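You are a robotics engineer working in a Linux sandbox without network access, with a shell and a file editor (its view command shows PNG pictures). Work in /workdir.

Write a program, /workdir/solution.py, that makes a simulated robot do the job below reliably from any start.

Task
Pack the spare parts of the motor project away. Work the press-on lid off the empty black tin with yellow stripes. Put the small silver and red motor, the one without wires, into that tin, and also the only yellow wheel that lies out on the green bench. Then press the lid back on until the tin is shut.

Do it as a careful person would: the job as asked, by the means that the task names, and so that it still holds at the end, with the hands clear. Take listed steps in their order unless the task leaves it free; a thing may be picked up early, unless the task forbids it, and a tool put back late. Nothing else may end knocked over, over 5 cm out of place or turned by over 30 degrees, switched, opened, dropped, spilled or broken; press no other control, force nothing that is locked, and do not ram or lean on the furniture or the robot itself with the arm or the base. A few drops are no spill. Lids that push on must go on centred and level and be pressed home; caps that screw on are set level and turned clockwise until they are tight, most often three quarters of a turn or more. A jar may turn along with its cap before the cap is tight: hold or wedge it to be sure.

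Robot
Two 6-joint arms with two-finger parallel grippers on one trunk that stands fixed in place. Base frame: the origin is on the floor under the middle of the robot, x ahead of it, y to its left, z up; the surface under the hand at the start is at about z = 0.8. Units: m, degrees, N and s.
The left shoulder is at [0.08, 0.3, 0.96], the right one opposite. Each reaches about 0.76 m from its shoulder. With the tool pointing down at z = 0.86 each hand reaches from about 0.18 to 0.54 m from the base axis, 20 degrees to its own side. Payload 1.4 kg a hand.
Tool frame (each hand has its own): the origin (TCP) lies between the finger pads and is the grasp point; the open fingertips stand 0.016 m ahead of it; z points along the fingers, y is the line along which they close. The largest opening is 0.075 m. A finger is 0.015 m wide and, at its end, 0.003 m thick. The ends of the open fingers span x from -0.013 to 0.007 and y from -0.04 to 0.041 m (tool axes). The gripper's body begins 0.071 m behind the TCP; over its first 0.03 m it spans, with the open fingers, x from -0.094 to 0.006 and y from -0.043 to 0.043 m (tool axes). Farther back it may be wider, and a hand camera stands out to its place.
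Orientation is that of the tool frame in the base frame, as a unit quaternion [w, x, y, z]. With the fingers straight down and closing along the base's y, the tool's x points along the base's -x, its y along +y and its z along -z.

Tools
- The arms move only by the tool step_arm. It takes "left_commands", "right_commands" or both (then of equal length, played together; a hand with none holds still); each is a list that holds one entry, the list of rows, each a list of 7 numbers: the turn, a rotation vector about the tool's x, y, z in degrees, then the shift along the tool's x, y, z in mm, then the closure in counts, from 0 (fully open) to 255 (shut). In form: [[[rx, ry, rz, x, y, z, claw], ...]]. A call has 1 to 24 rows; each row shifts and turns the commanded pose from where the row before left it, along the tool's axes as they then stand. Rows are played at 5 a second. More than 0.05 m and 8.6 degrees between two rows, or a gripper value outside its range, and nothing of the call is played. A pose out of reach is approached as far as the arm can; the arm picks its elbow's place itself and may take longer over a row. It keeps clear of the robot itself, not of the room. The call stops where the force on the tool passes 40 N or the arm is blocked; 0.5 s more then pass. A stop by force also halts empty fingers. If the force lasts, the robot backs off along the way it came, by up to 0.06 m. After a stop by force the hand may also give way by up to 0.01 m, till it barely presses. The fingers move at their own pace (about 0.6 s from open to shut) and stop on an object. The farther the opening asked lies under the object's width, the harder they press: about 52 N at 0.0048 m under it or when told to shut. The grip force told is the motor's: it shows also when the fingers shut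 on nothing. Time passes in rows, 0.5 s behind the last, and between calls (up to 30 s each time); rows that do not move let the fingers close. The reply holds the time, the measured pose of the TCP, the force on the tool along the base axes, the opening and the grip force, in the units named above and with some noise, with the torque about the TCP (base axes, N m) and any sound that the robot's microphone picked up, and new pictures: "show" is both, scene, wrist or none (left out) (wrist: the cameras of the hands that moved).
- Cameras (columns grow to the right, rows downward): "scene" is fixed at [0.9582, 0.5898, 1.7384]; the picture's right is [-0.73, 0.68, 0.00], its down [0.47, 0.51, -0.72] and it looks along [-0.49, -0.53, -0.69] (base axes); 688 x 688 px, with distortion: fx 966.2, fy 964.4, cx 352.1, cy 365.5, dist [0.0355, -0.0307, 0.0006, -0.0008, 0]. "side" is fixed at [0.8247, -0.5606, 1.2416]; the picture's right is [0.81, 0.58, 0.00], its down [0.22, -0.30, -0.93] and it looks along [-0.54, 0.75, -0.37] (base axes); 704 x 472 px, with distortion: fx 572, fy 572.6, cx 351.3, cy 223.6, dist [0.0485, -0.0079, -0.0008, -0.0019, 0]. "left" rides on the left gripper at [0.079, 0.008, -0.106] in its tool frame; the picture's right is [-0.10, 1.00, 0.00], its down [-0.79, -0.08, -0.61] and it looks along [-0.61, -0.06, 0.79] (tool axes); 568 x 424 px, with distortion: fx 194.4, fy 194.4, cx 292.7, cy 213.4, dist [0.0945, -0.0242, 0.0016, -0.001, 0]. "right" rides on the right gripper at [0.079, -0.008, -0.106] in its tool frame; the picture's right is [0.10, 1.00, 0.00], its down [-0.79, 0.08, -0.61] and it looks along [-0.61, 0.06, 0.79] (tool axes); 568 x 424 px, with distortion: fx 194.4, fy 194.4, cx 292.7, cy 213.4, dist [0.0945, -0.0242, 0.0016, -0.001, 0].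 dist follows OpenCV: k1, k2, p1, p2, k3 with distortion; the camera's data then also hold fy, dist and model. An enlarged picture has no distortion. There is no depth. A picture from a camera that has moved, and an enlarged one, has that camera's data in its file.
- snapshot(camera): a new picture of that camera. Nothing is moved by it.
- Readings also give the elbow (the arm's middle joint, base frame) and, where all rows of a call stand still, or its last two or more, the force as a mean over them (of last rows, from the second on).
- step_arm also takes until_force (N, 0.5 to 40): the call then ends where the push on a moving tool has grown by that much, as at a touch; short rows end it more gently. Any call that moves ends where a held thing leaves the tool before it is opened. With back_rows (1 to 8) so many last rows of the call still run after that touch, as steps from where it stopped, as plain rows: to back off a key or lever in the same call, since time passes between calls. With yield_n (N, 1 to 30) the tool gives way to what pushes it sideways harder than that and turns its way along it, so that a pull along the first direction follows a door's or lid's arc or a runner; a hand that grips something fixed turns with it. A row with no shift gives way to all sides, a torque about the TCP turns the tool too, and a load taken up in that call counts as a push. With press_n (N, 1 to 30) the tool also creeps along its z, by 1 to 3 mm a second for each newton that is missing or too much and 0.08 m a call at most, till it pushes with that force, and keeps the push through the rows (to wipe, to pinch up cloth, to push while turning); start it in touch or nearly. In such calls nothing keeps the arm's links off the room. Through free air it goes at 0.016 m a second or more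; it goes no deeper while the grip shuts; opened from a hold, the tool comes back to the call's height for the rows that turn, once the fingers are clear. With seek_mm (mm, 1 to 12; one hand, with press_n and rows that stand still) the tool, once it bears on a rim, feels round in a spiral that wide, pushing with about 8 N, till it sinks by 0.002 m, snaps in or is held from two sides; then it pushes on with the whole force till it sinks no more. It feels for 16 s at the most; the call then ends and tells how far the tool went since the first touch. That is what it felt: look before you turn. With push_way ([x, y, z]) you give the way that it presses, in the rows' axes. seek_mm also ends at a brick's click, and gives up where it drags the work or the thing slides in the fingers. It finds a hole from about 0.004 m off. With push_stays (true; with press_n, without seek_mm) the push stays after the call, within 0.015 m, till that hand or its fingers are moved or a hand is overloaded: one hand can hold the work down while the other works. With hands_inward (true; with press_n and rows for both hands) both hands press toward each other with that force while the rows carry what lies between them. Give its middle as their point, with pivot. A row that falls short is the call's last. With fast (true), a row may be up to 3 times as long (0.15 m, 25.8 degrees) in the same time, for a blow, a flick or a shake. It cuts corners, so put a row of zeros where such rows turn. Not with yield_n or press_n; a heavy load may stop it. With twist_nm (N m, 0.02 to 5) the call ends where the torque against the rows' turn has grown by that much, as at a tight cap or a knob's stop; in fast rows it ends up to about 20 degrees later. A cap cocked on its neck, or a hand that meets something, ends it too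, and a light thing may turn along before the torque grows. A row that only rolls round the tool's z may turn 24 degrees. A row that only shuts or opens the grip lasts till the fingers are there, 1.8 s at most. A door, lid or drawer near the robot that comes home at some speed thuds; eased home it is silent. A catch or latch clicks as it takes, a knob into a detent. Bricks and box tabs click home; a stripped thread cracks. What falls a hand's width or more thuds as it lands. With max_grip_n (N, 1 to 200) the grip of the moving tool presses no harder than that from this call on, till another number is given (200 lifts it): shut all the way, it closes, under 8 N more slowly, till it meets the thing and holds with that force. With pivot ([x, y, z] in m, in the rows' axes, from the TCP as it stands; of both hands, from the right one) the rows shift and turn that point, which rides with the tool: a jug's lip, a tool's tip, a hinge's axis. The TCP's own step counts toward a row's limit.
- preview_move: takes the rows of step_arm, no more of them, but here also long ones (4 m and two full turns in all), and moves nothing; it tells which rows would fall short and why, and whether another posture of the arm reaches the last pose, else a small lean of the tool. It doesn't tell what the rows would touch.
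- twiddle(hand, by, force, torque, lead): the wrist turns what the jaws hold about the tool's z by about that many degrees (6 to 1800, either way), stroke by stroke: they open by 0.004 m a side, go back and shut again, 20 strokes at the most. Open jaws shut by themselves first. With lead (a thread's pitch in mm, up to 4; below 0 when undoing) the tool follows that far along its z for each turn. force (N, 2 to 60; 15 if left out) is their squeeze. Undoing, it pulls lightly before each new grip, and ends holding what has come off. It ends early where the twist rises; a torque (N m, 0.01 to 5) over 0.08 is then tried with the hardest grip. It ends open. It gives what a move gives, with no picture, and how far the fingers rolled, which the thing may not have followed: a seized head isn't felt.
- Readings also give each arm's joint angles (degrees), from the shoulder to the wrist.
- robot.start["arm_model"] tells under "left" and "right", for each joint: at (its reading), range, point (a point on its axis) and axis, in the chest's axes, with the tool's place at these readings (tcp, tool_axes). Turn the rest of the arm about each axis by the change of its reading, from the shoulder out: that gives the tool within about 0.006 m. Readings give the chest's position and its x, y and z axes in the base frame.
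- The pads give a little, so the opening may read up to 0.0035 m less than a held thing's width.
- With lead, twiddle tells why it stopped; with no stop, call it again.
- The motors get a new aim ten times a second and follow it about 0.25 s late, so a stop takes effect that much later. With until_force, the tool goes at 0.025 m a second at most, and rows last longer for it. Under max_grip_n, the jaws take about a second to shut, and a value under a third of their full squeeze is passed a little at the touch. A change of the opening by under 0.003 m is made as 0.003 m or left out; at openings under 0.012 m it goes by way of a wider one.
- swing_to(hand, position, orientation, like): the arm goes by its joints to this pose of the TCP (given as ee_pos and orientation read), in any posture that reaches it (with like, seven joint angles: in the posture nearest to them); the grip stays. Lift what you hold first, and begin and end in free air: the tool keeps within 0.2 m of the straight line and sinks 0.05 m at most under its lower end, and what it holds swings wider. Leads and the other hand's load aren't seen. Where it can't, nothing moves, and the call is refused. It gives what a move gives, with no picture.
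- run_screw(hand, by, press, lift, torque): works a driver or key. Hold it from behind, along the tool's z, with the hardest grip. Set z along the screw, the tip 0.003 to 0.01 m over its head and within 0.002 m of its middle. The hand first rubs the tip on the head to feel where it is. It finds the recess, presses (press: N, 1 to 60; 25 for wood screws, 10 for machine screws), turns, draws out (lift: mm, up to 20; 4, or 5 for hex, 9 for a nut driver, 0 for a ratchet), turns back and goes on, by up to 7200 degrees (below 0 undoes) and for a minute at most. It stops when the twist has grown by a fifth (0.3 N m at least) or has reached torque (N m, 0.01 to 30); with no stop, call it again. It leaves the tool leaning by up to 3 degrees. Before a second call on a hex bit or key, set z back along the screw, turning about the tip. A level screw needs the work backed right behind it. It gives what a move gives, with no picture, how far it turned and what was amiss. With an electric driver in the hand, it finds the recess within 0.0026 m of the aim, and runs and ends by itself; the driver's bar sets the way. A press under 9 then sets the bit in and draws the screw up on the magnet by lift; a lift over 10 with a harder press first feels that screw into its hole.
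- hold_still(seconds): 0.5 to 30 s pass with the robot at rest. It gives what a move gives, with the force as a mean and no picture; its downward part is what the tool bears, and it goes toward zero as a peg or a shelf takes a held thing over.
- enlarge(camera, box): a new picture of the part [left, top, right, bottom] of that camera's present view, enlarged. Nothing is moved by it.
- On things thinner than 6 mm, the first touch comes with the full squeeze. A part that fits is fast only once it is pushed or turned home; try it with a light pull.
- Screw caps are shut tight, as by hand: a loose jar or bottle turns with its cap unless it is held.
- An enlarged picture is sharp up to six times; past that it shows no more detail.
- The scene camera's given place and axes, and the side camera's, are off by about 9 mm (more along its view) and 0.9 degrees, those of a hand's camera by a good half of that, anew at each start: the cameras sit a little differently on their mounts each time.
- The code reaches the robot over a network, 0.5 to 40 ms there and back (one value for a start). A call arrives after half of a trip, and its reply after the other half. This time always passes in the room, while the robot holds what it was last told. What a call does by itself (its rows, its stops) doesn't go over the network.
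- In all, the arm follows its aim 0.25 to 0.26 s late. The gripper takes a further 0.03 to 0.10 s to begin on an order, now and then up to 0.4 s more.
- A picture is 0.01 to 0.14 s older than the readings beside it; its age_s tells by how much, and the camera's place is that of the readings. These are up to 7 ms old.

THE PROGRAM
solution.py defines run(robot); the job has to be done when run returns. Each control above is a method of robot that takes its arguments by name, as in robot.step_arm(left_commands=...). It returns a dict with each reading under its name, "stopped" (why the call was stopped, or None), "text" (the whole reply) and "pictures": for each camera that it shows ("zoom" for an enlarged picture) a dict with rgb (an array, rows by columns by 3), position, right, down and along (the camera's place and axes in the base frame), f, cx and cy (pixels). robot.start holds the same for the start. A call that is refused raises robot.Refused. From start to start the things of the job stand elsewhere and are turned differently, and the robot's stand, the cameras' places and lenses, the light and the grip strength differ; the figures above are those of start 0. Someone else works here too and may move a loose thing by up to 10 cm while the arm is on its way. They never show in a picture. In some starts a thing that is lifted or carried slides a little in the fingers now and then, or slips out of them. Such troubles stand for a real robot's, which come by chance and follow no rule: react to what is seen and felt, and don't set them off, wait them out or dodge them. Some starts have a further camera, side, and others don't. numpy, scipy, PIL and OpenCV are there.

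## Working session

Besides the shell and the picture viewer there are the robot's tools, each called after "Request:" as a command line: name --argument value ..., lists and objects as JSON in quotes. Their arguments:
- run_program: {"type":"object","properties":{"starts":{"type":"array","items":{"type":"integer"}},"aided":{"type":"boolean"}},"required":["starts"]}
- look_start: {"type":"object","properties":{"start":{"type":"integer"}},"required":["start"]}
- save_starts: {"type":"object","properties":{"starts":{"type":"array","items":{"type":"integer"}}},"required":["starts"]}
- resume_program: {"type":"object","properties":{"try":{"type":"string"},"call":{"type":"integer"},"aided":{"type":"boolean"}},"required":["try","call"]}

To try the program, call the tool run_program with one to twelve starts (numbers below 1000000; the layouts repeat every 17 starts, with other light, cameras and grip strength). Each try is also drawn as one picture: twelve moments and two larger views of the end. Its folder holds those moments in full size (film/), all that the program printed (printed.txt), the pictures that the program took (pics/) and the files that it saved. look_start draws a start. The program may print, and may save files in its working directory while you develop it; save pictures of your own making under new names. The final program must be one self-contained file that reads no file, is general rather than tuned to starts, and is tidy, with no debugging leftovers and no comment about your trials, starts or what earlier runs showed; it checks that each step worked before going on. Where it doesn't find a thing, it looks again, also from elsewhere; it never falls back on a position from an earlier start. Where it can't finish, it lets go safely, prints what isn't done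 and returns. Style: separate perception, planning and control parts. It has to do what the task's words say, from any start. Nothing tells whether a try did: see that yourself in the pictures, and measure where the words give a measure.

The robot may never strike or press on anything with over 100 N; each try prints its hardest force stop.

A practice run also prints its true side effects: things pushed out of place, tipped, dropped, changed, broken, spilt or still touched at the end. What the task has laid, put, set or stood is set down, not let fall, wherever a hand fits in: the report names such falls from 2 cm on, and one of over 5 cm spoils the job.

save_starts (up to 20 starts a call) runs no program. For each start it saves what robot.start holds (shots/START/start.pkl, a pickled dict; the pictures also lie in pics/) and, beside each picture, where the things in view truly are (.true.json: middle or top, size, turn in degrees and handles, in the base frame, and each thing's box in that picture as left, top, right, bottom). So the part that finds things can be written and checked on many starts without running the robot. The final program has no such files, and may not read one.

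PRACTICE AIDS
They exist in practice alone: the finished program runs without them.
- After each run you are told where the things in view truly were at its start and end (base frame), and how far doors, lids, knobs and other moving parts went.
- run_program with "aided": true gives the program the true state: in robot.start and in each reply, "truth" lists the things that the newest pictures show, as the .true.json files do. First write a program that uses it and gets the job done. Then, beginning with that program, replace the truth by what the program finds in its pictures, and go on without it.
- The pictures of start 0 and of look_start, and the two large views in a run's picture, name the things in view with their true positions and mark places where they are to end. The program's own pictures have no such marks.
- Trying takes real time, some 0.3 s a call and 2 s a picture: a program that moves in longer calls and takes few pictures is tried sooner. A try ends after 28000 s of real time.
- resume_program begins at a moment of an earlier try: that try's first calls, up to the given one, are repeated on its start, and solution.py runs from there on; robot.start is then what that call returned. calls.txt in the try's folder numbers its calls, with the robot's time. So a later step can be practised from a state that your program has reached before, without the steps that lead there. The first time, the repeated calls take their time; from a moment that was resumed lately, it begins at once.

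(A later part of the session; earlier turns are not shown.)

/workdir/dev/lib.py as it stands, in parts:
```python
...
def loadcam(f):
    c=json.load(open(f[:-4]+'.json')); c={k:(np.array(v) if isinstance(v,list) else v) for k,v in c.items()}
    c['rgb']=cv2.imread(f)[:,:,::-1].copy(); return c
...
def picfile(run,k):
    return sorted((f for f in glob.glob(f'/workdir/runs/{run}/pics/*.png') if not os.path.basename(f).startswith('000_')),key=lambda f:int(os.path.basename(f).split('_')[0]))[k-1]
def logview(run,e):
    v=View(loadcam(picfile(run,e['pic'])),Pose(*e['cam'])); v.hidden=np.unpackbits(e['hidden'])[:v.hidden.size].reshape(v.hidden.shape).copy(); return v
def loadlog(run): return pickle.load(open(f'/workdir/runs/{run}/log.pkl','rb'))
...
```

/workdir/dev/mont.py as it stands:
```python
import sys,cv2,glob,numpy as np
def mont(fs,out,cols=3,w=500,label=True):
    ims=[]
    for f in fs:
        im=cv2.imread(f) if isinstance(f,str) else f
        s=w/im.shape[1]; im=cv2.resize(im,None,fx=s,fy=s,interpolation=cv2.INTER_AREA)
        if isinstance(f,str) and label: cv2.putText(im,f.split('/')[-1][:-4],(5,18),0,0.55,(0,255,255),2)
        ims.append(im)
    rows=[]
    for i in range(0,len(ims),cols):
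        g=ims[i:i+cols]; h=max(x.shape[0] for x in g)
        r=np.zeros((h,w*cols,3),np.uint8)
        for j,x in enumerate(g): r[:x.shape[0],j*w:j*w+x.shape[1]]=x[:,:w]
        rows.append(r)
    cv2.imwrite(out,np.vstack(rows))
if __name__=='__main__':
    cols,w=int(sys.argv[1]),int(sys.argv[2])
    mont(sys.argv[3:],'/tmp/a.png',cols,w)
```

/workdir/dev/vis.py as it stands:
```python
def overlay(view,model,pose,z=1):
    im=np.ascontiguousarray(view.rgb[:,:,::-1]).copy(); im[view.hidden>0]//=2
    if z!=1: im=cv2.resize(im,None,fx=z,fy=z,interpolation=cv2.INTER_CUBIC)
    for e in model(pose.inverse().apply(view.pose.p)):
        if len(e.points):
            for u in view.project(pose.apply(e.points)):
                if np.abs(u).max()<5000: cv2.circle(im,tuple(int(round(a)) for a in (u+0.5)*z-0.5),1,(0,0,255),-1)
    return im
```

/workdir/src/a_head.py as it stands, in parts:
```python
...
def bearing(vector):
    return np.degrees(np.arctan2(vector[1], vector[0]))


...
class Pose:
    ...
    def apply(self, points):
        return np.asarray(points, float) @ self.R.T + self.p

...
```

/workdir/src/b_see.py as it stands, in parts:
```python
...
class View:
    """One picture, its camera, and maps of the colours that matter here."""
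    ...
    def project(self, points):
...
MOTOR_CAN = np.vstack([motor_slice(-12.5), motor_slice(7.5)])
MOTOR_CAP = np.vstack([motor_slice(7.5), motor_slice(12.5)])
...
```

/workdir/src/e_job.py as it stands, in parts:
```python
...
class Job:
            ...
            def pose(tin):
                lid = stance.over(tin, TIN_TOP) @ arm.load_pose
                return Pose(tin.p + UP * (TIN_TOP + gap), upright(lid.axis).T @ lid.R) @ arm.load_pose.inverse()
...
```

Request:
run_program --starts '[0,3]' --aided true

```text
start 0: the program ran to its end; ended at 320 s after 347 calls; force stops 0; side effects: none; picture: runs/030_start0/film.png
truly, at the start (base frame, m): empty wax polish tin middle [0.455, 0.015, 0.835], turned -75.0 degrees; spare motor middle [0.515, -0.152, 0.808], turned -90.0 degrees; push-on toy wheel middle [0.524, 0.12, 0.803], turned -104.0 degrees; lolly stick middle [0.603, 0.425, 0.801], turned -92.0 degrees; white motor lead middle [0.664, -0.252, 0.809]; wood offcut middle [0.63, -0.44, 0.805], turned -75.0 degrees; lolly stick middle [0.625, 0.44, 0.801], turned -87.0 degrees; lid middle [0.455, 0.015, 0.873], turned -75.0 degrees; wired motor middle [0.675, -0.223, 0.808], turned 90.0 degrees; blue motor lead middle [0.683, -0.256, 0.809]; hot glue stick middle [0.679, 0.381, 0.803], turned -171.0 degrees; hot glue stick middle [0.696, 0.365, 0.803], turned 177.0 degrees; sawn pine block middle [0.7, -0.385, 0.81], turned 5.0 degrees; wood offcut middle [0.615, -0.53, 0.805], turned -35.0 degrees; hot glue stick middle [0.717, 0.37, 0.803], turned 4.0 degrees; ringed propeller middle [0.669, -0.083, 0.816], turned -90.0 degrees
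truly, at the end (base frame, m): empty wax polish tin middle [0.432, 0.027, 0.835], turned -66.0 degrees; spare motor middle [0.439, 0.032, 0.812], turned -131.0 degrees; push-on toy wheel middle [0.431, 0.024, 0.822], turned -125.0 degrees; lolly stick middle [0.603, 0.425, 0.801], turned -92.0 degrees; lolly stick middle [0.625, 0.44, 0.801], turned -87.0 degrees; wood offcut middle [0.63, -0.44, 0.805], turned -75.0 degrees; wood offcut middle [0.615, -0.53, 0.805], turned -35.0 degrees; lid middle [0.432, 0.027, 0.873], turned -76.0 degrees; hot glue stick middle [0.679, 0.381, 0.803], turned -171.0 degrees; hot glue stick middle [0.696, 0.365, 0.803], turned 177.0 degrees; sawn pine block middle [0.7, -0.385, 0.81], turned 5.0 degrees; blue motor lead middle [0.683, -0.256, 0.809]; wired motor middle [0.675, -0.223, 0.808], turned 90.0 degrees; hot glue stick middle [0.717, 0.37, 0.803], turned 4.0 degrees; plywood base board middle [0.66, 0.6, 0.804], turned -86.0 degrees; sanding block middle [0.66, -0.63, 0.815], turned -10.0 degrees
truly, parts that move: black push-in terminal turns from 0 (shut) to 90 (open) degrees: 0 at the start, 0 to 0 on the way, 0 at the end; red push-in terminal turns from 0 (shut) to 90 (open) degrees: 0 at the start, 0 to 0 on the way, 0 at the end; red spare motor shaft turns from 0 (shut) to 360 (open) degrees: 0 at the start, 0 to 0 on the way, 0 at the end; pinwheel pin turns from 0 (shut) to 360 (open) degrees: 0 at the start, 0 to 0 on the way, 0 at the end; wired motor shaft turns from 0 (shut) to 360 (open) degrees: 0 at the start, 0 to 0 on the way, 0 at the end
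 rim 100 band 100 foot 93 flank 98 mouth 89
[314]   line_up tin h 84.1 err [0.3 0.1 0. ] [-0.3 -0.1  0.1]
[315]     see lid #63 [429.8  34.8 882.4] lean 0.3 loose_dot 100 loose_top 100 loose_foot 16
[315]   lid in hand [ 2.4  -0.76 16.18] 0.31280002625243913
[327]     touch z [-1.1 -1.6 -3.  -3.2 -3.4] xy [ 0.6 -0.6] [ 0.9 -0.6] eased [ 0.5 -1.2 -2.6]
[327]   seated [ 0.46 -1.19 72.4 ] 0.0688
[330]     see tin #64 [430.3  34.8 799.7] lean 0.0 rim 100 band 100 foot 93 flank 98 dot 100
[330]   before press [ 0.49 -0.39  0.77]
[339]     touch z [ 0.8 -1.9 -4.  -4.3 -4.8] xy [ 0.5 -0.8] [ 1.1 -0.2] eased [ 1.1  0.3 -3.9]
[340]   press 12 
[341]   press 18 snap
[345]     see tin #65 [430.   33.8 799.9] lean 0.1 rim 99 band 100 foot 95 flank 98 lid 100 dot 100
[345] DONE pressing the lid on
The parts are packed and the tin is shut.
calls 347 t 319.6 looks 51 place: n 32 iters 3.2 unsettled 1
.............................................................................................................................................................................................................................................................................................................................................................................................................................................................................................................................................................................................................................................................................................................................................................................................................................................................................................................................................................................................................................................................................................................................................................................................................................................................................................................................................................................................................................................................................................................................................................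...................................................................................................

start 3: the program ran to its end; ended at 209 s after 204 calls; force stops 0; side effects: none; picture: runs/030_start3/film.png
truly, at the start (base frame, m): empty wax polish tin middle [0.398, 0.161, 0.835], turned 42.0 degrees; spare motor middle [0.415, -0.102, 0.808], turned -90.0 degrees; push-on toy wheel middle [0.464, 0.305, 0.803], turned -139.0 degrees; lid middle [0.398, 0.161, 0.873], turned 42.0 degrees; wood offcut middle [0.53, -0.39, 0.805], turned -75.0 degrees; white motor lead middle [0.564, -0.202, 0.809]; sawn pine block middle [0.6, -0.335, 0.81], turned 5.0 degrees; lolly stick middle [0.503, 0.475, 0.801], turned -92.0 degrees; blue motor lead middle [0.583, -0.206, 0.809]; wood offcut middle [0.515, -0.48, 0.805], turned -35.0 degrees; wired motor middle [0.575, -0.173, 0.808], turned 90.0 degrees; hot glue stick middle [0.579, 0.431, 0.803], turned -171.0 degrees; lolly stick middle [0.525, 0.49, 0.801], turned -87.0 degrees; hot glue stick middle [0.596, 0.415, 0.803], turned 177.0 degrees; hot glue stick middle [0.617, 0.42, 0.803], turned 4.0 degrees; red push-in terminal middle [0.657, -0.259, 0.809], turned to 0.0 degrees (shut 0.0, open 90.0)
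truly, at the end (base frame, m): empty wax polish tin middle [0.392, 0.163, 0.835], turned 39.0 degrees; spare motor middle [0.385, 0.177, 0.812], turned 38.0 degrees; push-on toy wheel middle [0.401, 0.151, 0.807], turned -122.0 degrees; lid middle [0.392, 0.163, 0.873], turned 40.0 degrees; wood offcut middle [0.53, -0.39, 0.805], turned -75.0 degrees; lolly stick middle [0.503, 0.475, 0.801], turned -92.0 degrees; wood offcut middle [0.515, -0.48, 0.805], turned -35.0 degrees; lolly stick middle [0.525, 0.49, 0.801], turned -87.0 degrees; hot glue stick middle [0.579, 0.431, 0.803], turned -171.0 degrees; sawn pine block middle [0.6, -0.335, 0.81], turned 5.0 degrees; hot glue stick middle [0.596, 0.415, 0.803], turned 177.0 degrees; hot glue stick middle [0.617, 0.42, 0.803], turned 4.0 degrees; blue motor lead middle [0.583, -0.206, 0.809]; sanding block middle [0.56, -0.58, 0.815], turned -10.0 degrees; wood offcut middle [0.625, -0.47, 0.804], turned 5.0 degrees; wired motor middle [0.575, -0.173, 0.808], turned 90.0 degrees
truly, parts that move: red push-in terminal turns from 0 (shut) to 90 (open) degrees: 0 at the start, 0 to 0 on the way, 0 at the end; black push-in terminal turns from 0 (shut) to 90 (open) degrees: 0 at the start, 0 to 0 on the way, 0 at the end; battery box switch slides from 0 (shut) to 8 (open) mm: -0 at the start, -0 to -0 on the way, -0 at the end; red spare motor shaft turns from 0 (shut) to 360 (open) degrees: 0 at the start, 0 to 0 on the way, -0 at the end; pinwheel pin turns from 0 (shut) to 360 (open) degrees: 0 at the start, 0 to 0 on the way, 0 at the end; glue gun trigger slides from 0 (shut) to 12 (open) mm: -0 at the start, -0 to -0 on the way, -0 at the end
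an 0.2 rim 98 band 96 foot 95 flank 100 mouth 100
[168]   line_up tin h 83.3 err [0.4 0.5 1.3] [-0.3 -0.2  0. ]
[169]     see lid #48 [391.1 161.5 885.8] lean 1.6 loose_dot 67 loose_top 79 loose_foot 100
[169]   lid in hand [ 1.25  0.38 16.65] 1.556253101253375
[183]     touch z [ 0.8 -1.  -3.2 -3.5 -3.8] xy [ 1.3 -0.1] [ 1.8 -0.3] eased [ 2.   0.3 -2.8]
[183]   seated [ 1.98  0.27 72.17] 0.0685
[186]     see tin #49 [391.9 163.5 803.5] lean 0.0 rim 99 band 96 foot 93 flank 100 dot 100
[186]   before press [ 0.77 -0.6   1.06]
[196]     touch z [ 2.8 -0.8 -3.1 -4.2 -4.5] xy [1.7 0.2] [ 1.4 -0.2] eased [ 1.4  0.2 -3.8]
[197]   press 12 
[198]   press 18 snap
[202]     see tin #50 [391.8 163.6 803.6] lean 0.2 rim 98 band 100 foot 80 flank 100 lid 67 dot 100
[202] DONE pressing the lid on
The parts are packed and the tin is shut.
calls 204 t 208.9 looks 40 place: n 20 iters 1.6 unsettled 0
.............................................................................................................................................................................................................................................................................................................................................................................................................................................................................................................................................................................................................................................................................................................................................................................................................................................................................................................................................................................................................................................................................................................................................................................................................................................................................................................................................................................................................................................................................................................................................................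...................................................................................................
```

```bash
cd /workdir; cp -r src /tmp/src_v1; grep -v '^\.\.\.' runs/030_start0/printed.txt | sed 's/merit=np.float64//; s/  */ /g' | cut -c1-150 | grep -v "see tin.*dot 100" | head -120
```

```text
[12] see motor #8 [ 505.7 -161.4 794.1] lean 0.0 cap 87 top 92 alone 93
[14] see wheel #10 [518.3 119.8 804.9] lean 0.6 dish 100 tyre 100 tread 100
[14] DONE getting ready
[14] engage tin left Stance(yaw=-30, tilt=20, ahead=0.0, (45.31829810616072)) [0.46 0.03 0.8 ]
[20] line_up tin h 95.4 err [-0.4 -1.8 -1.4] [-0.2 0.4 0.1]
[23] line_up tin h 80.7 err [ 0.8 -0.2 0.3] [-0.2 0.1 0.1]
[29] line_up tin h 68.3 err [-0.6 0.4 0.1] [-0.1 0.1 0.1]
[32] pry h 68.4 seen 69.1 w12 71.3 up 69.1 full 68.4 
[57] line_up tin h 67.9 err [ 4.7 -0.7 -0.4] [ 0.1 -0.1 -0.1]
[59] line_up tin h 67.5 err [ 1.2 -0.3 -0. ] [ 0. -0.2 -0. ]
[62] pry h 67.5 seen 67.8 w12 70.6 up 70.6 full 70.2 
[77] line_up tin h 68.0 err [-6.8 -0.2 0.1] [ 0.1 -0.2 -0. ]
[87] line_up tin h 68.3 err [ 0. 1.3 -0.2] [ 0.1 -0.3 0.1]
[90] pry h 68.1 seen 68.5 w12 70.6 up 70.6 full 70.2 
[96] line_up tin h 68.6 err [-6.4 -0.4 0.1] [ 0.2 -0.3 0.1]
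[100] line_up tin h 68.7 err [-1.1 -0.5 0. ] [-0. -0.2 -0. ]
[103] pry h 68.7 seen 68.9 w12 70.6 up 70.6 full 70.2 
[110] line_up tin h 69.2 err [-5.9 -0.5 0.1] [ 0.1 -0.4 0.1]
[116] line_up tin h 69.6 err [ 0. -0.7 -0.3] [-0.2 -0.4 -0. ]
[119] pry h 69.3 seen 68.9 w12 70.6 up 70.6 full 70.2 
[135] line_up tin h 70.5 err [-5.7 1. -0.6] [-0. -0. -0.]
[146] line_up tin h 69.2 err [-0.2 0.5 0.7] [-0.1 -0.2 -0.1]
[153] line_up tin h 70.4 err [ 0.2 -0.4 -0.5] [ 0.1 -0.1 0.1]
[156] pry h 69.9 seen 70.5 w12 70.6 up 69.1 full 68.4 pop
[158] see tin #27 None None None
[160] see tin #28 [429.7 33.8 800.2] lean 0.1 rim 99 band 100 foot 87 flank 93 mouth 100
[161] spots 162 0
[165] spots 153 45
[168] spots 144 34
[184] touch z [ 2. -0.8 -4.1 -7.7 -11.4 -14.1 -16.7 -20. -21.6 -21.8 -21.9] xy [-0.4 -0.1] [ 2.6 -0.3] eased [ 2.6 -0.5 -21.6]
[187] see lid #35 [382.8 218.9 798.8] lean 0.5 loose_dot 100 loose_top 100 loose_foot 55
[187] DONE taking the lid off
[187] engage motor right Stance(yaw=-10, tilt=20, ahead=0.0, (33.762129352241985)) [ 0.51 -0.16 0.8 ]
[191] see motor #36 None None None
[193] see motor #38 [ 522. -132.5 795.2] lean 0.0 cap 81 top 99 alone 93
[193] engage motor right Stance(yaw=-20, tilt=30, ahead=0.0, (30.926199129140397)) [ 0.52 -0.13 0.8 ]
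[195] see motor #39 [ 524. -133.7 795.2] lean 0.0 cap 85 top 98 alone 93
[198] see motor #40 [ 521.2 -135.3 796.5] lean 0.0 cap 78 top 98 alone 93
[198] line_up motor h 50.7 err [-2.4 3.2 -0.7] [0.4 0.1 1.3]
[201] see motor #41 [ 520. -137.4 798.6] lean 0.0 cap 66 top 98 alone 90
[201] line_up motor h 21.1 err [-1.8 -0.6 2.9] [ 0. -0.1 -2.8]
[206] touch z [-2.2 -2.8 -3.1 -3.3] xy [-1.6 0.9] [-1.6 0.6] eased [-1.6 1.2 -2.2]
[206] floor 7.8
[207] see motor #42 [ 520.7 -138.4 800. ] lean 0.0 cap 67 top 97 alone 91
[207] at bench motor -4.214915531022224 14.764665798125014
[218] touch z [ 1.3 0.9 -2.2 -3.4 -3.7 -3.9] xy [ 2.2 -0.1] [3.6 0.3] eased [ 3.6 0.2 -2.7]
[218] floor -0.7
[219] see motor #43 [ 519.1 -142.8 802.1] lean 0.0 cap 54 top 99 alone 88
[219] at bench motor 3.193371359884747 3.4579340623237314
[227] touch z [1.8 1.5 0.6] xy [ 2.3 -0.4] [4. 0.2] eased [ 2.1 -0.9 1.1]
[227] floor 3.1
[228] see motor #44 [ 519.3 -140. 802.1] lean 0.0 cap 59 top 96 alone 91
[228] at bench motor 2.4753250079789844 4.234318023041299
[239] touch z [ 3. 2.2 -1.1 -4.1 -5.8 -5.9 -6.2] xy [ 2. -0.3] [ 3.1 -0.7] eased [ 3. -0.5 -4.7]
[239] floor -2.7
[240] see motor #45 [ 519. -144. 803.7] lean 0.0 cap 59 top 97 alone 92
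[240] at bench motor 3.3833568291167553 5.3039493745846125
[244] gripped motor 0.0184
[245] engage tin right Stance(yaw=40, tilt=23, ahead=0.0, (45.71154812879832)) [0.43 0.03 0.8 ]
[247] see tin #46 [428.8 40.2 808.7] lean 3.4 rim 100 band 100 foot 95 flank 71 mouth 100
[250] see tin #47 [430.1 31.4 809.2] lean 0.2 rim 100 band 100 foot 95 flank 70 mouth 100
[250] line_up tin h 91.3 err [-0.2 -1.9 1.7] [ 0.5 -0.4 0. ]
[251] in tin 0.035999999999999976 0.004 [ 4.36 3.26 40.47] 0.0184
[252] released 0.0245 
[254] DONE putting the motor in
[254] engage wheel left Stance(yaw=-20, tilt=20, ahead=0.0, (42.687364236103875)) [0.52 0.12 0.8 ]
[257] see wheel #48 [525.5 122. 796. ] lean 0.2 dish 100 tyre 100 tread 100
[261] see wheel #49 [525.5 124.1 795.7] lean 0.2 dish 100 tyre 100 tread 100
[261] line_up wheel h 51.5 err [-1.7 1.4 -1.5] [-0.2 0.2 -0.2]
[265] see wheel #50 [524.4 123. 796.3] lean 0.1 dish 100 tyre 82 tread 100
[265] line_up wheel h 12.7 err [-0.3 -0.9 2.3] [ 0.4 -0.1 -0.2]
[271] touch z [ 1.3 -1.2 -2.8 -2.8 -2.9] xy [-1. -0.1] [-1.6 0.4] eased [-1.2 0.6 -2.3]
[271] floor 0.7
[272] see wheel #51 [524.4 122.5 796. ] lean 0.1 dish 100 tyre 67 tread 100
[272] at bench wheel -0.5199046124986371 0.5567248179547261
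[273] gripped wheel 0.0292
[274] engage tin left Stance(yaw=-40, tilt=23, ahead=0.0, (45.99279337339057)) [0.43 0.03 0.8 ]
[277] see tin #52 [429.8 31.8 800.3] lean 0.8 rim 98 band 100 foot 88 flank 98 mouth 100
[281] see tin #53 [430.4 34.1 799. ] lean 0.1 rim 99 band 100 foot 93 flank 93 mouth 100
[281] line_up tin h 94.4 err [ 0.5 1.8 -1.4] [ 0.1 -0.1 -0. ]
[282] in tin 0.02799999999999997 0.004 [ 3.84 -4.79 46.08] 0.0292
[283] released 0.0353 pop
[285] DONE putting the wheel in
[285] engage lid left Stance(yaw=-10, tilt=20, ahead=0.0, (45.992181317961716)) [0.38 0.22 0.8 ]
[288] see lid #54 [382.8 222.1 800.3] lean 1.2 loose_dot 100 loose_top 100 loose_foot 74
[291] see lid #55 [383.5 218.2 798.9] lean 0.1 loose_dot 100 loose_top 100 loose_foot 59
[291] line_up lid h 54.6 err [-1.7 0.3 -4.6] [0.6 0.2 0.2]
[294] see lid #56 [383. 218.1 797.8] lean 0.3 loose_dot 100 loose_top 100 loose_foot 59
[294] line_up lid h 13.4 err [-0.7 -0.7 -1.4] [-0.1 -0.3 0. ]
[300] touch z [ 1.3 -2.3 -5. -5. -4.8] xy [-0.4 0. ] [0. 0.8] eased [-0.2 -0.3 -4.4]
[300] floor -1.4
[301] see lid #57 [382.7 218. 797.5] lean 0.4 loose_dot 100 loose_top 98 loose_foot 56
[301] at bench lid 0.16478151024146262 1.5634242639880294
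[302] gripped lid 0.0688
[304] see lid #58 [382.5 218.2 911.2] lean 0.2 loose_dot 100 loose_top 100 loose_foot 68
[304] lid in hand [ 2.93 -0.23 15.71] 0.2036551709996169
[304] engage tin left Stance(yaw=-40, tilt=20, ahead=0.0, (45.99139793002619)) [0.43 0.03 0.8 ]
[307] see tin #59 [429.4 31.6 799.8] lean 0.9 rim 97 band 100 foot 93 flank 98 mouth 100
[308] see lid #60 [428.4 37.2 912.7] lean 0.8 loose_dot 100 loose_top 100 loose_foot 70
[308] lid in hand [ 2.38 -0.86 16.29] 0.8239436100863974
[311] see tin #61 [429.8 34.1 799.7] lean 0.1 rim 98 band 100 foot 95 flank 98 mouth 100
[311] line_up tin h 100.6 err [-0.1 -0.9 1.4] [-0.5 -0.2 -0.2]
[314] see tin #62 [430.1 34.5 799.4] lean 0.1 rim 100 band 100 foot 93 flank 98 mouth 89
[314] line_up tin h 84.1 err [0.3 0.1 0. ] [-0.3 -0.1 0.1]
[315] see lid #63 [429.8 34.8 882.4] lean 0.3 loose_dot 100 loose_top 100 loose_foot 16
[315] lid in hand [ 2.4 -0.76 16.18] 0.31280002625243913
[327] touch z [-1.1 -1.6 -3. -3.2 -3.4] xy [ 0.6 -0.6] [ 0.9 -0.6] eased [ 0.5 -1.2 -2.6]
[327] seated [ 0.46 -1.19 72.4 ] 0.0688
[330] before press [ 0.49 -0.39 0.77]
[339] touch z [ 0.8 -1.9 -4. -4.3 -4.8] xy [ 0.5 -0.8] [ 1.1 -0.2] eased [ 1.1 0.3 -3.9]
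[340] press 12 
[341] press 18 snap
[345] DONE pressing the lid on
The parts are packed and the tin is shut.
calls 347 t 319.6 looks 51 place: n 32 iters 3.2 unsettled 1
```

View /workdir/runs/030_start0/film.png

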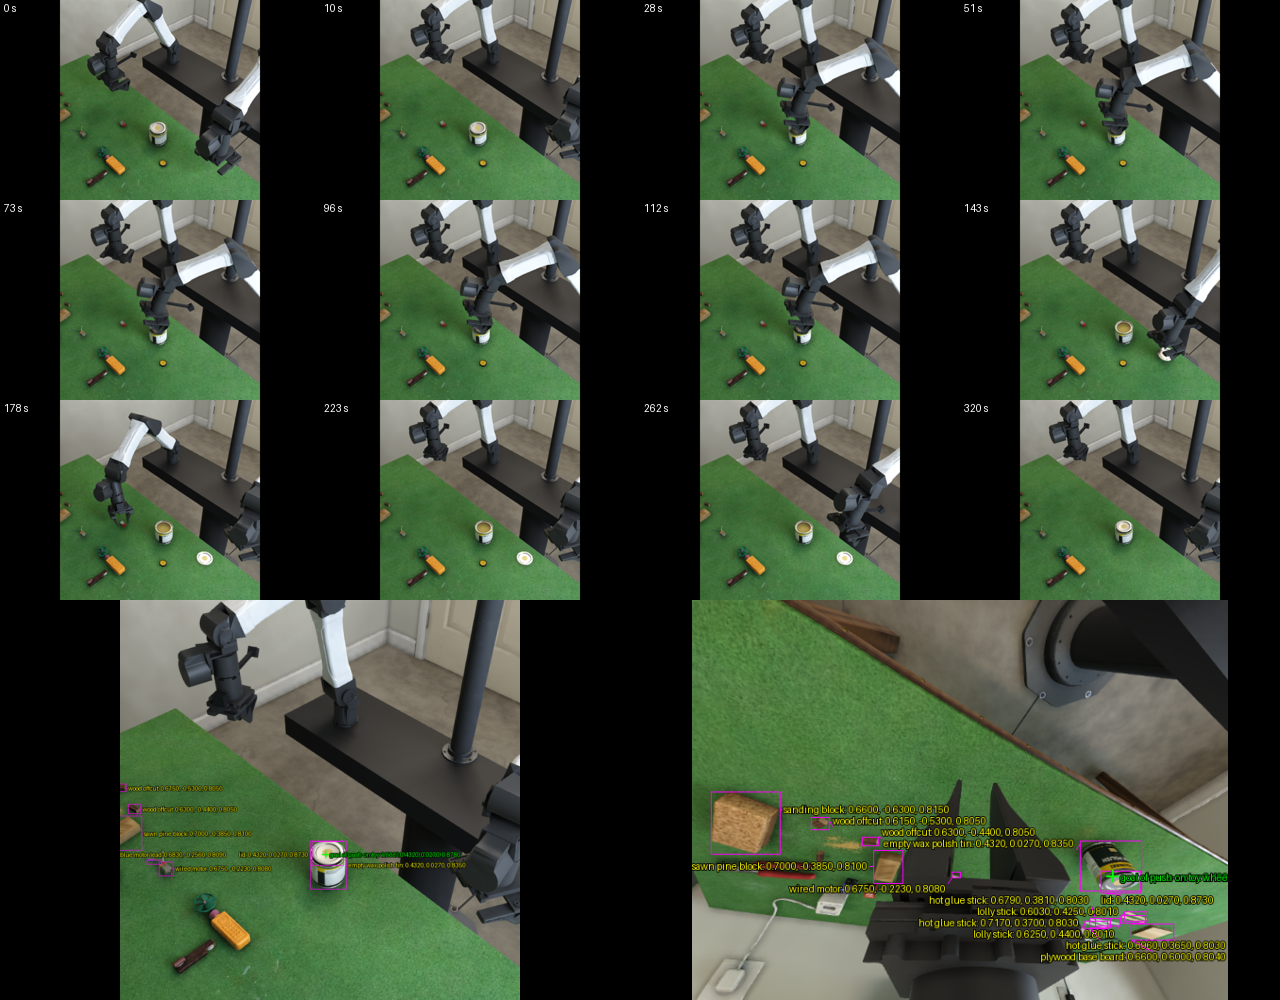

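```bash
cd /workdir/dev; cat >> lib.py <<'E'
def draw_motor(v,pose):
    im=v.rgb[:,:,::-1].copy()
    for P,c in ((MOTOR_CAP,(255,255,0)),(MOTOR_CAN,(255,0,255)),(MOTOR_CAN[MOTOR_CAN[:,2]>0.015],(0,255,255))):
        cv2.polylines(im,[cv2.convexHull(v.project(pose.apply(P)).astype(np.int32))],True,c,1)
    return im
E
python3 - <<'E'
from lib import *
ims=[]
for run,ks in (('030_start0',(39,41,43,45)),('030_start3',None)):
    L=[e for e in loadlog(run) if e['kind']=='motor' and e['fit'] and (e['pic'] in ks if ks else e['side'])]
    for e in L[-4:]:
        v=logview(run,e); im=draw_motor(v,Pose(*e['fit'])); ims.append(im[20:-20,90:-90]); print(run,e['pic'],e['share'],bearing(e['fit'][1][:,0]),e['fit'][0])
mont(ims,'/tmp/a.png',4,400)
E
grep "motor" ../runs/030_start3/printed.txt | cut -c1-130; grep "pry\|in tin\|floor\|at bench" ../runs/030_start3/printed.txt | cut -c1-130
```

```text
030_start0 39 {'cap': 0.85, 'top': 0.98, 'alone': 0.93} 89.99999999999999 [ 0.524 -0.134  0.795]
030_start0 41 {'cap': 0.66, 'top': 0.98, 'alone': 0.9} 88.28112661460752 [ 0.52  -0.137  0.799]
030_start0 43 {'cap': 0.54, 'top': 0.99, 'alone': 0.88} 86.56225322921506 [ 0.519 -0.143  0.802]
030_start0 45 {'cap': 0.59, 'top': 0.97, 'alone': 0.92} 83.98394315112634 [ 0.519 -0.144  0.804]
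030_start3 23 {'cap': 0.84, 'top': 0.99, 'alone': 0.92} 88.28112661460752 [ 0.408 -0.096  0.787]
030_start3 24 {'cap': 0.8, 'top': 0.98, 'alone': 0.92} 86.56225322921506 [ 0.41  -0.096  0.791]
030_start3 25 {'cap': 0.7, 'top': 0.99, 'alone': 0.88} 86.95182945337906 [ 0.411 -0.094  0.79 ]
030_start3 26 {'cap': 0.56, 'top': 0.98, 'alone': 0.84} 86.56225322921506 [ 0.41  -0.084  0.787]
[12]     see motor #8 [410.7 -96.1 799.1] lean 0.0 cap 64 top 90 alone 87
[71] engage motor right Stance(yaw=0, tilt=20, ahead=0.0, merit=np.float64(44.80798526287906)) [ 0.41 -0.1   0.8 ]
[75]     see motor #23 [407.7 -95.8 787.2] lean 0.0 cap 84 top 99 alone 92
[78]     see motor #24 [409.7 -95.7 791.5] lean 0.0 cap 80 top 98 alone 92
[78]   line_up motor h 46.1 err [ 1.  -2.   3.9] [ 0.1 -0.  -1.5]
[80]     see motor #25 [411.2 -93.5 790.2] lean 0.0 cap 70 top 99 alone 88
[80]   line_up motor h 25.6 err [ 2.5 -0.6 -1.6] [-0.2 -0.   0.4]
[85]     see motor #26 [410.2 -83.7 786.7] lean 0.0 cap 56 top 98 alone 84
[85]   at bench motor 0.9955176024844764 10.418788621287948
[97]     see motor #27 None None None
[99]     see motor #29 None None None
[100]     see motor #30 [411.3 -93.5 793.3] lean 0.0 cap 53 top 98 alone 88
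[100]   at bench motor 0.14895477497028575 1.975266965385038
[101]   gripped motor 0.0192
[112] DONE putting the motor in
[34]   pry h 68.4 seen 68.4 w12 70.4 up 70.4 full 70.1 
[50]   pry h 69.0 seen 68.8 w12 70.4 up 69.4 full 68.5 pop
[84]   floor 10.0
[85]   at bench motor 0.9955176024844764 10.418788621287948
[96]   floor 0.1
[100]   at bench motor 0.14895477497028575 1.975266965385038
[109]   in tin 0.025999999999999968 0.008 [ 6.69  8.83 50.48] 0.0189
[126]   floor 1.8
[127]   at bench wheel -0.7059954512866303 1.8735151987590413
[136]   in tin 0.02799999999999997 0.004 [ 3.48 -1.25 41.25] 0.0282
[154]   floor -1.2
[155]   at bench lid -0.04629983689391473 2.2391786227303063
```

View /tmp/a.png

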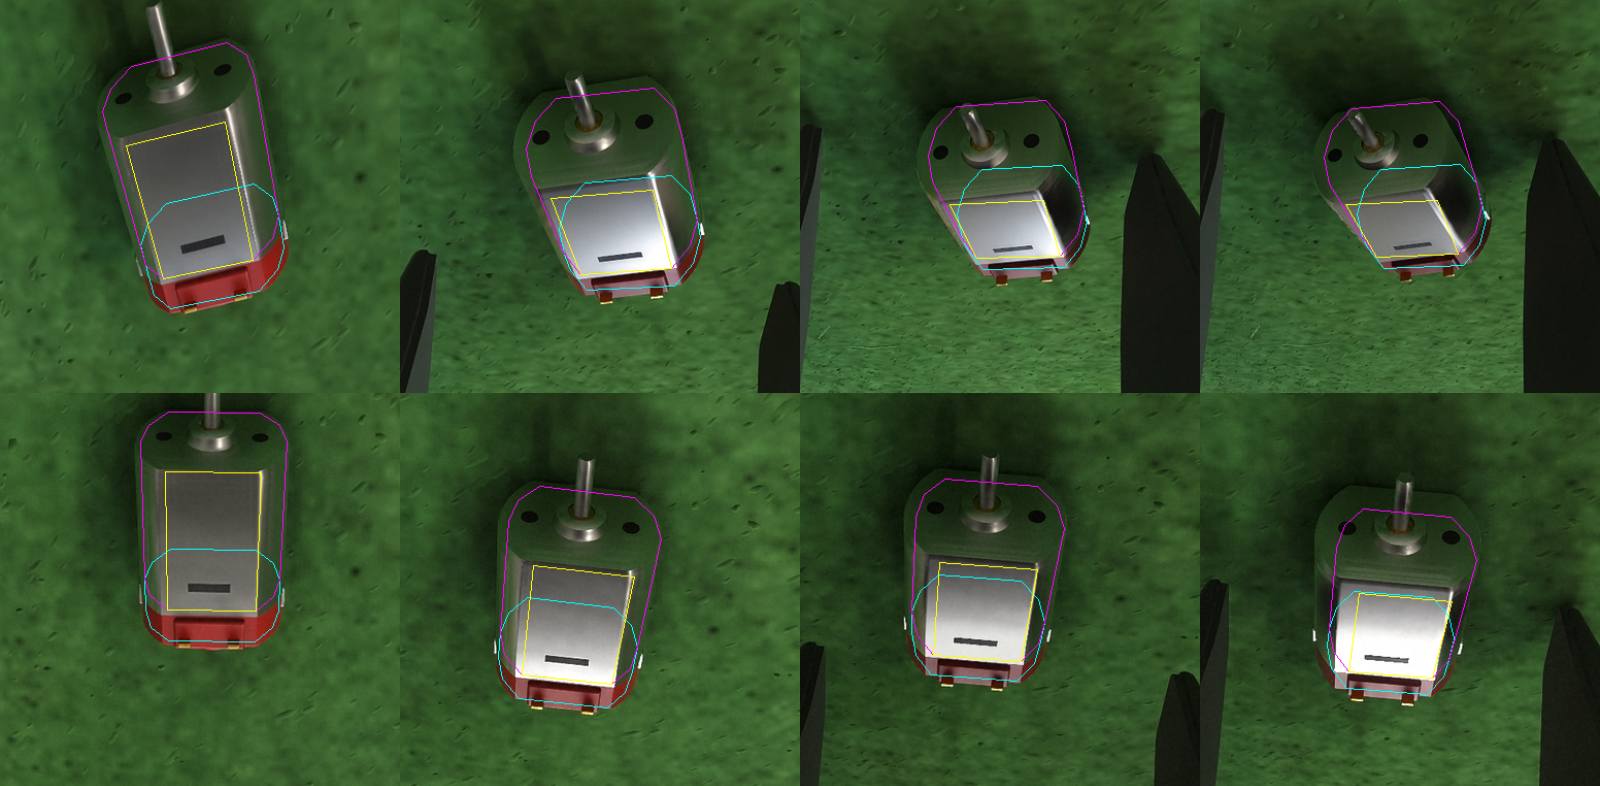

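```bash
cd /workdir/dev; python3 - <<'E'
from lib import *
ims=[]
for k in (29,30,32,5):
    v=View(loadcam(picfile('030_start0',k))); im=v.rgb[:,:,::-1].copy(); im[v.maps['green']<=0.3]//=3; im[(v.maps['green']<=0.3)]+=np.uint8([80,0,80]); ims.append(im)
mont(ims,'/tmp/a.png',2,640)
E
```

```text
(no output)
```

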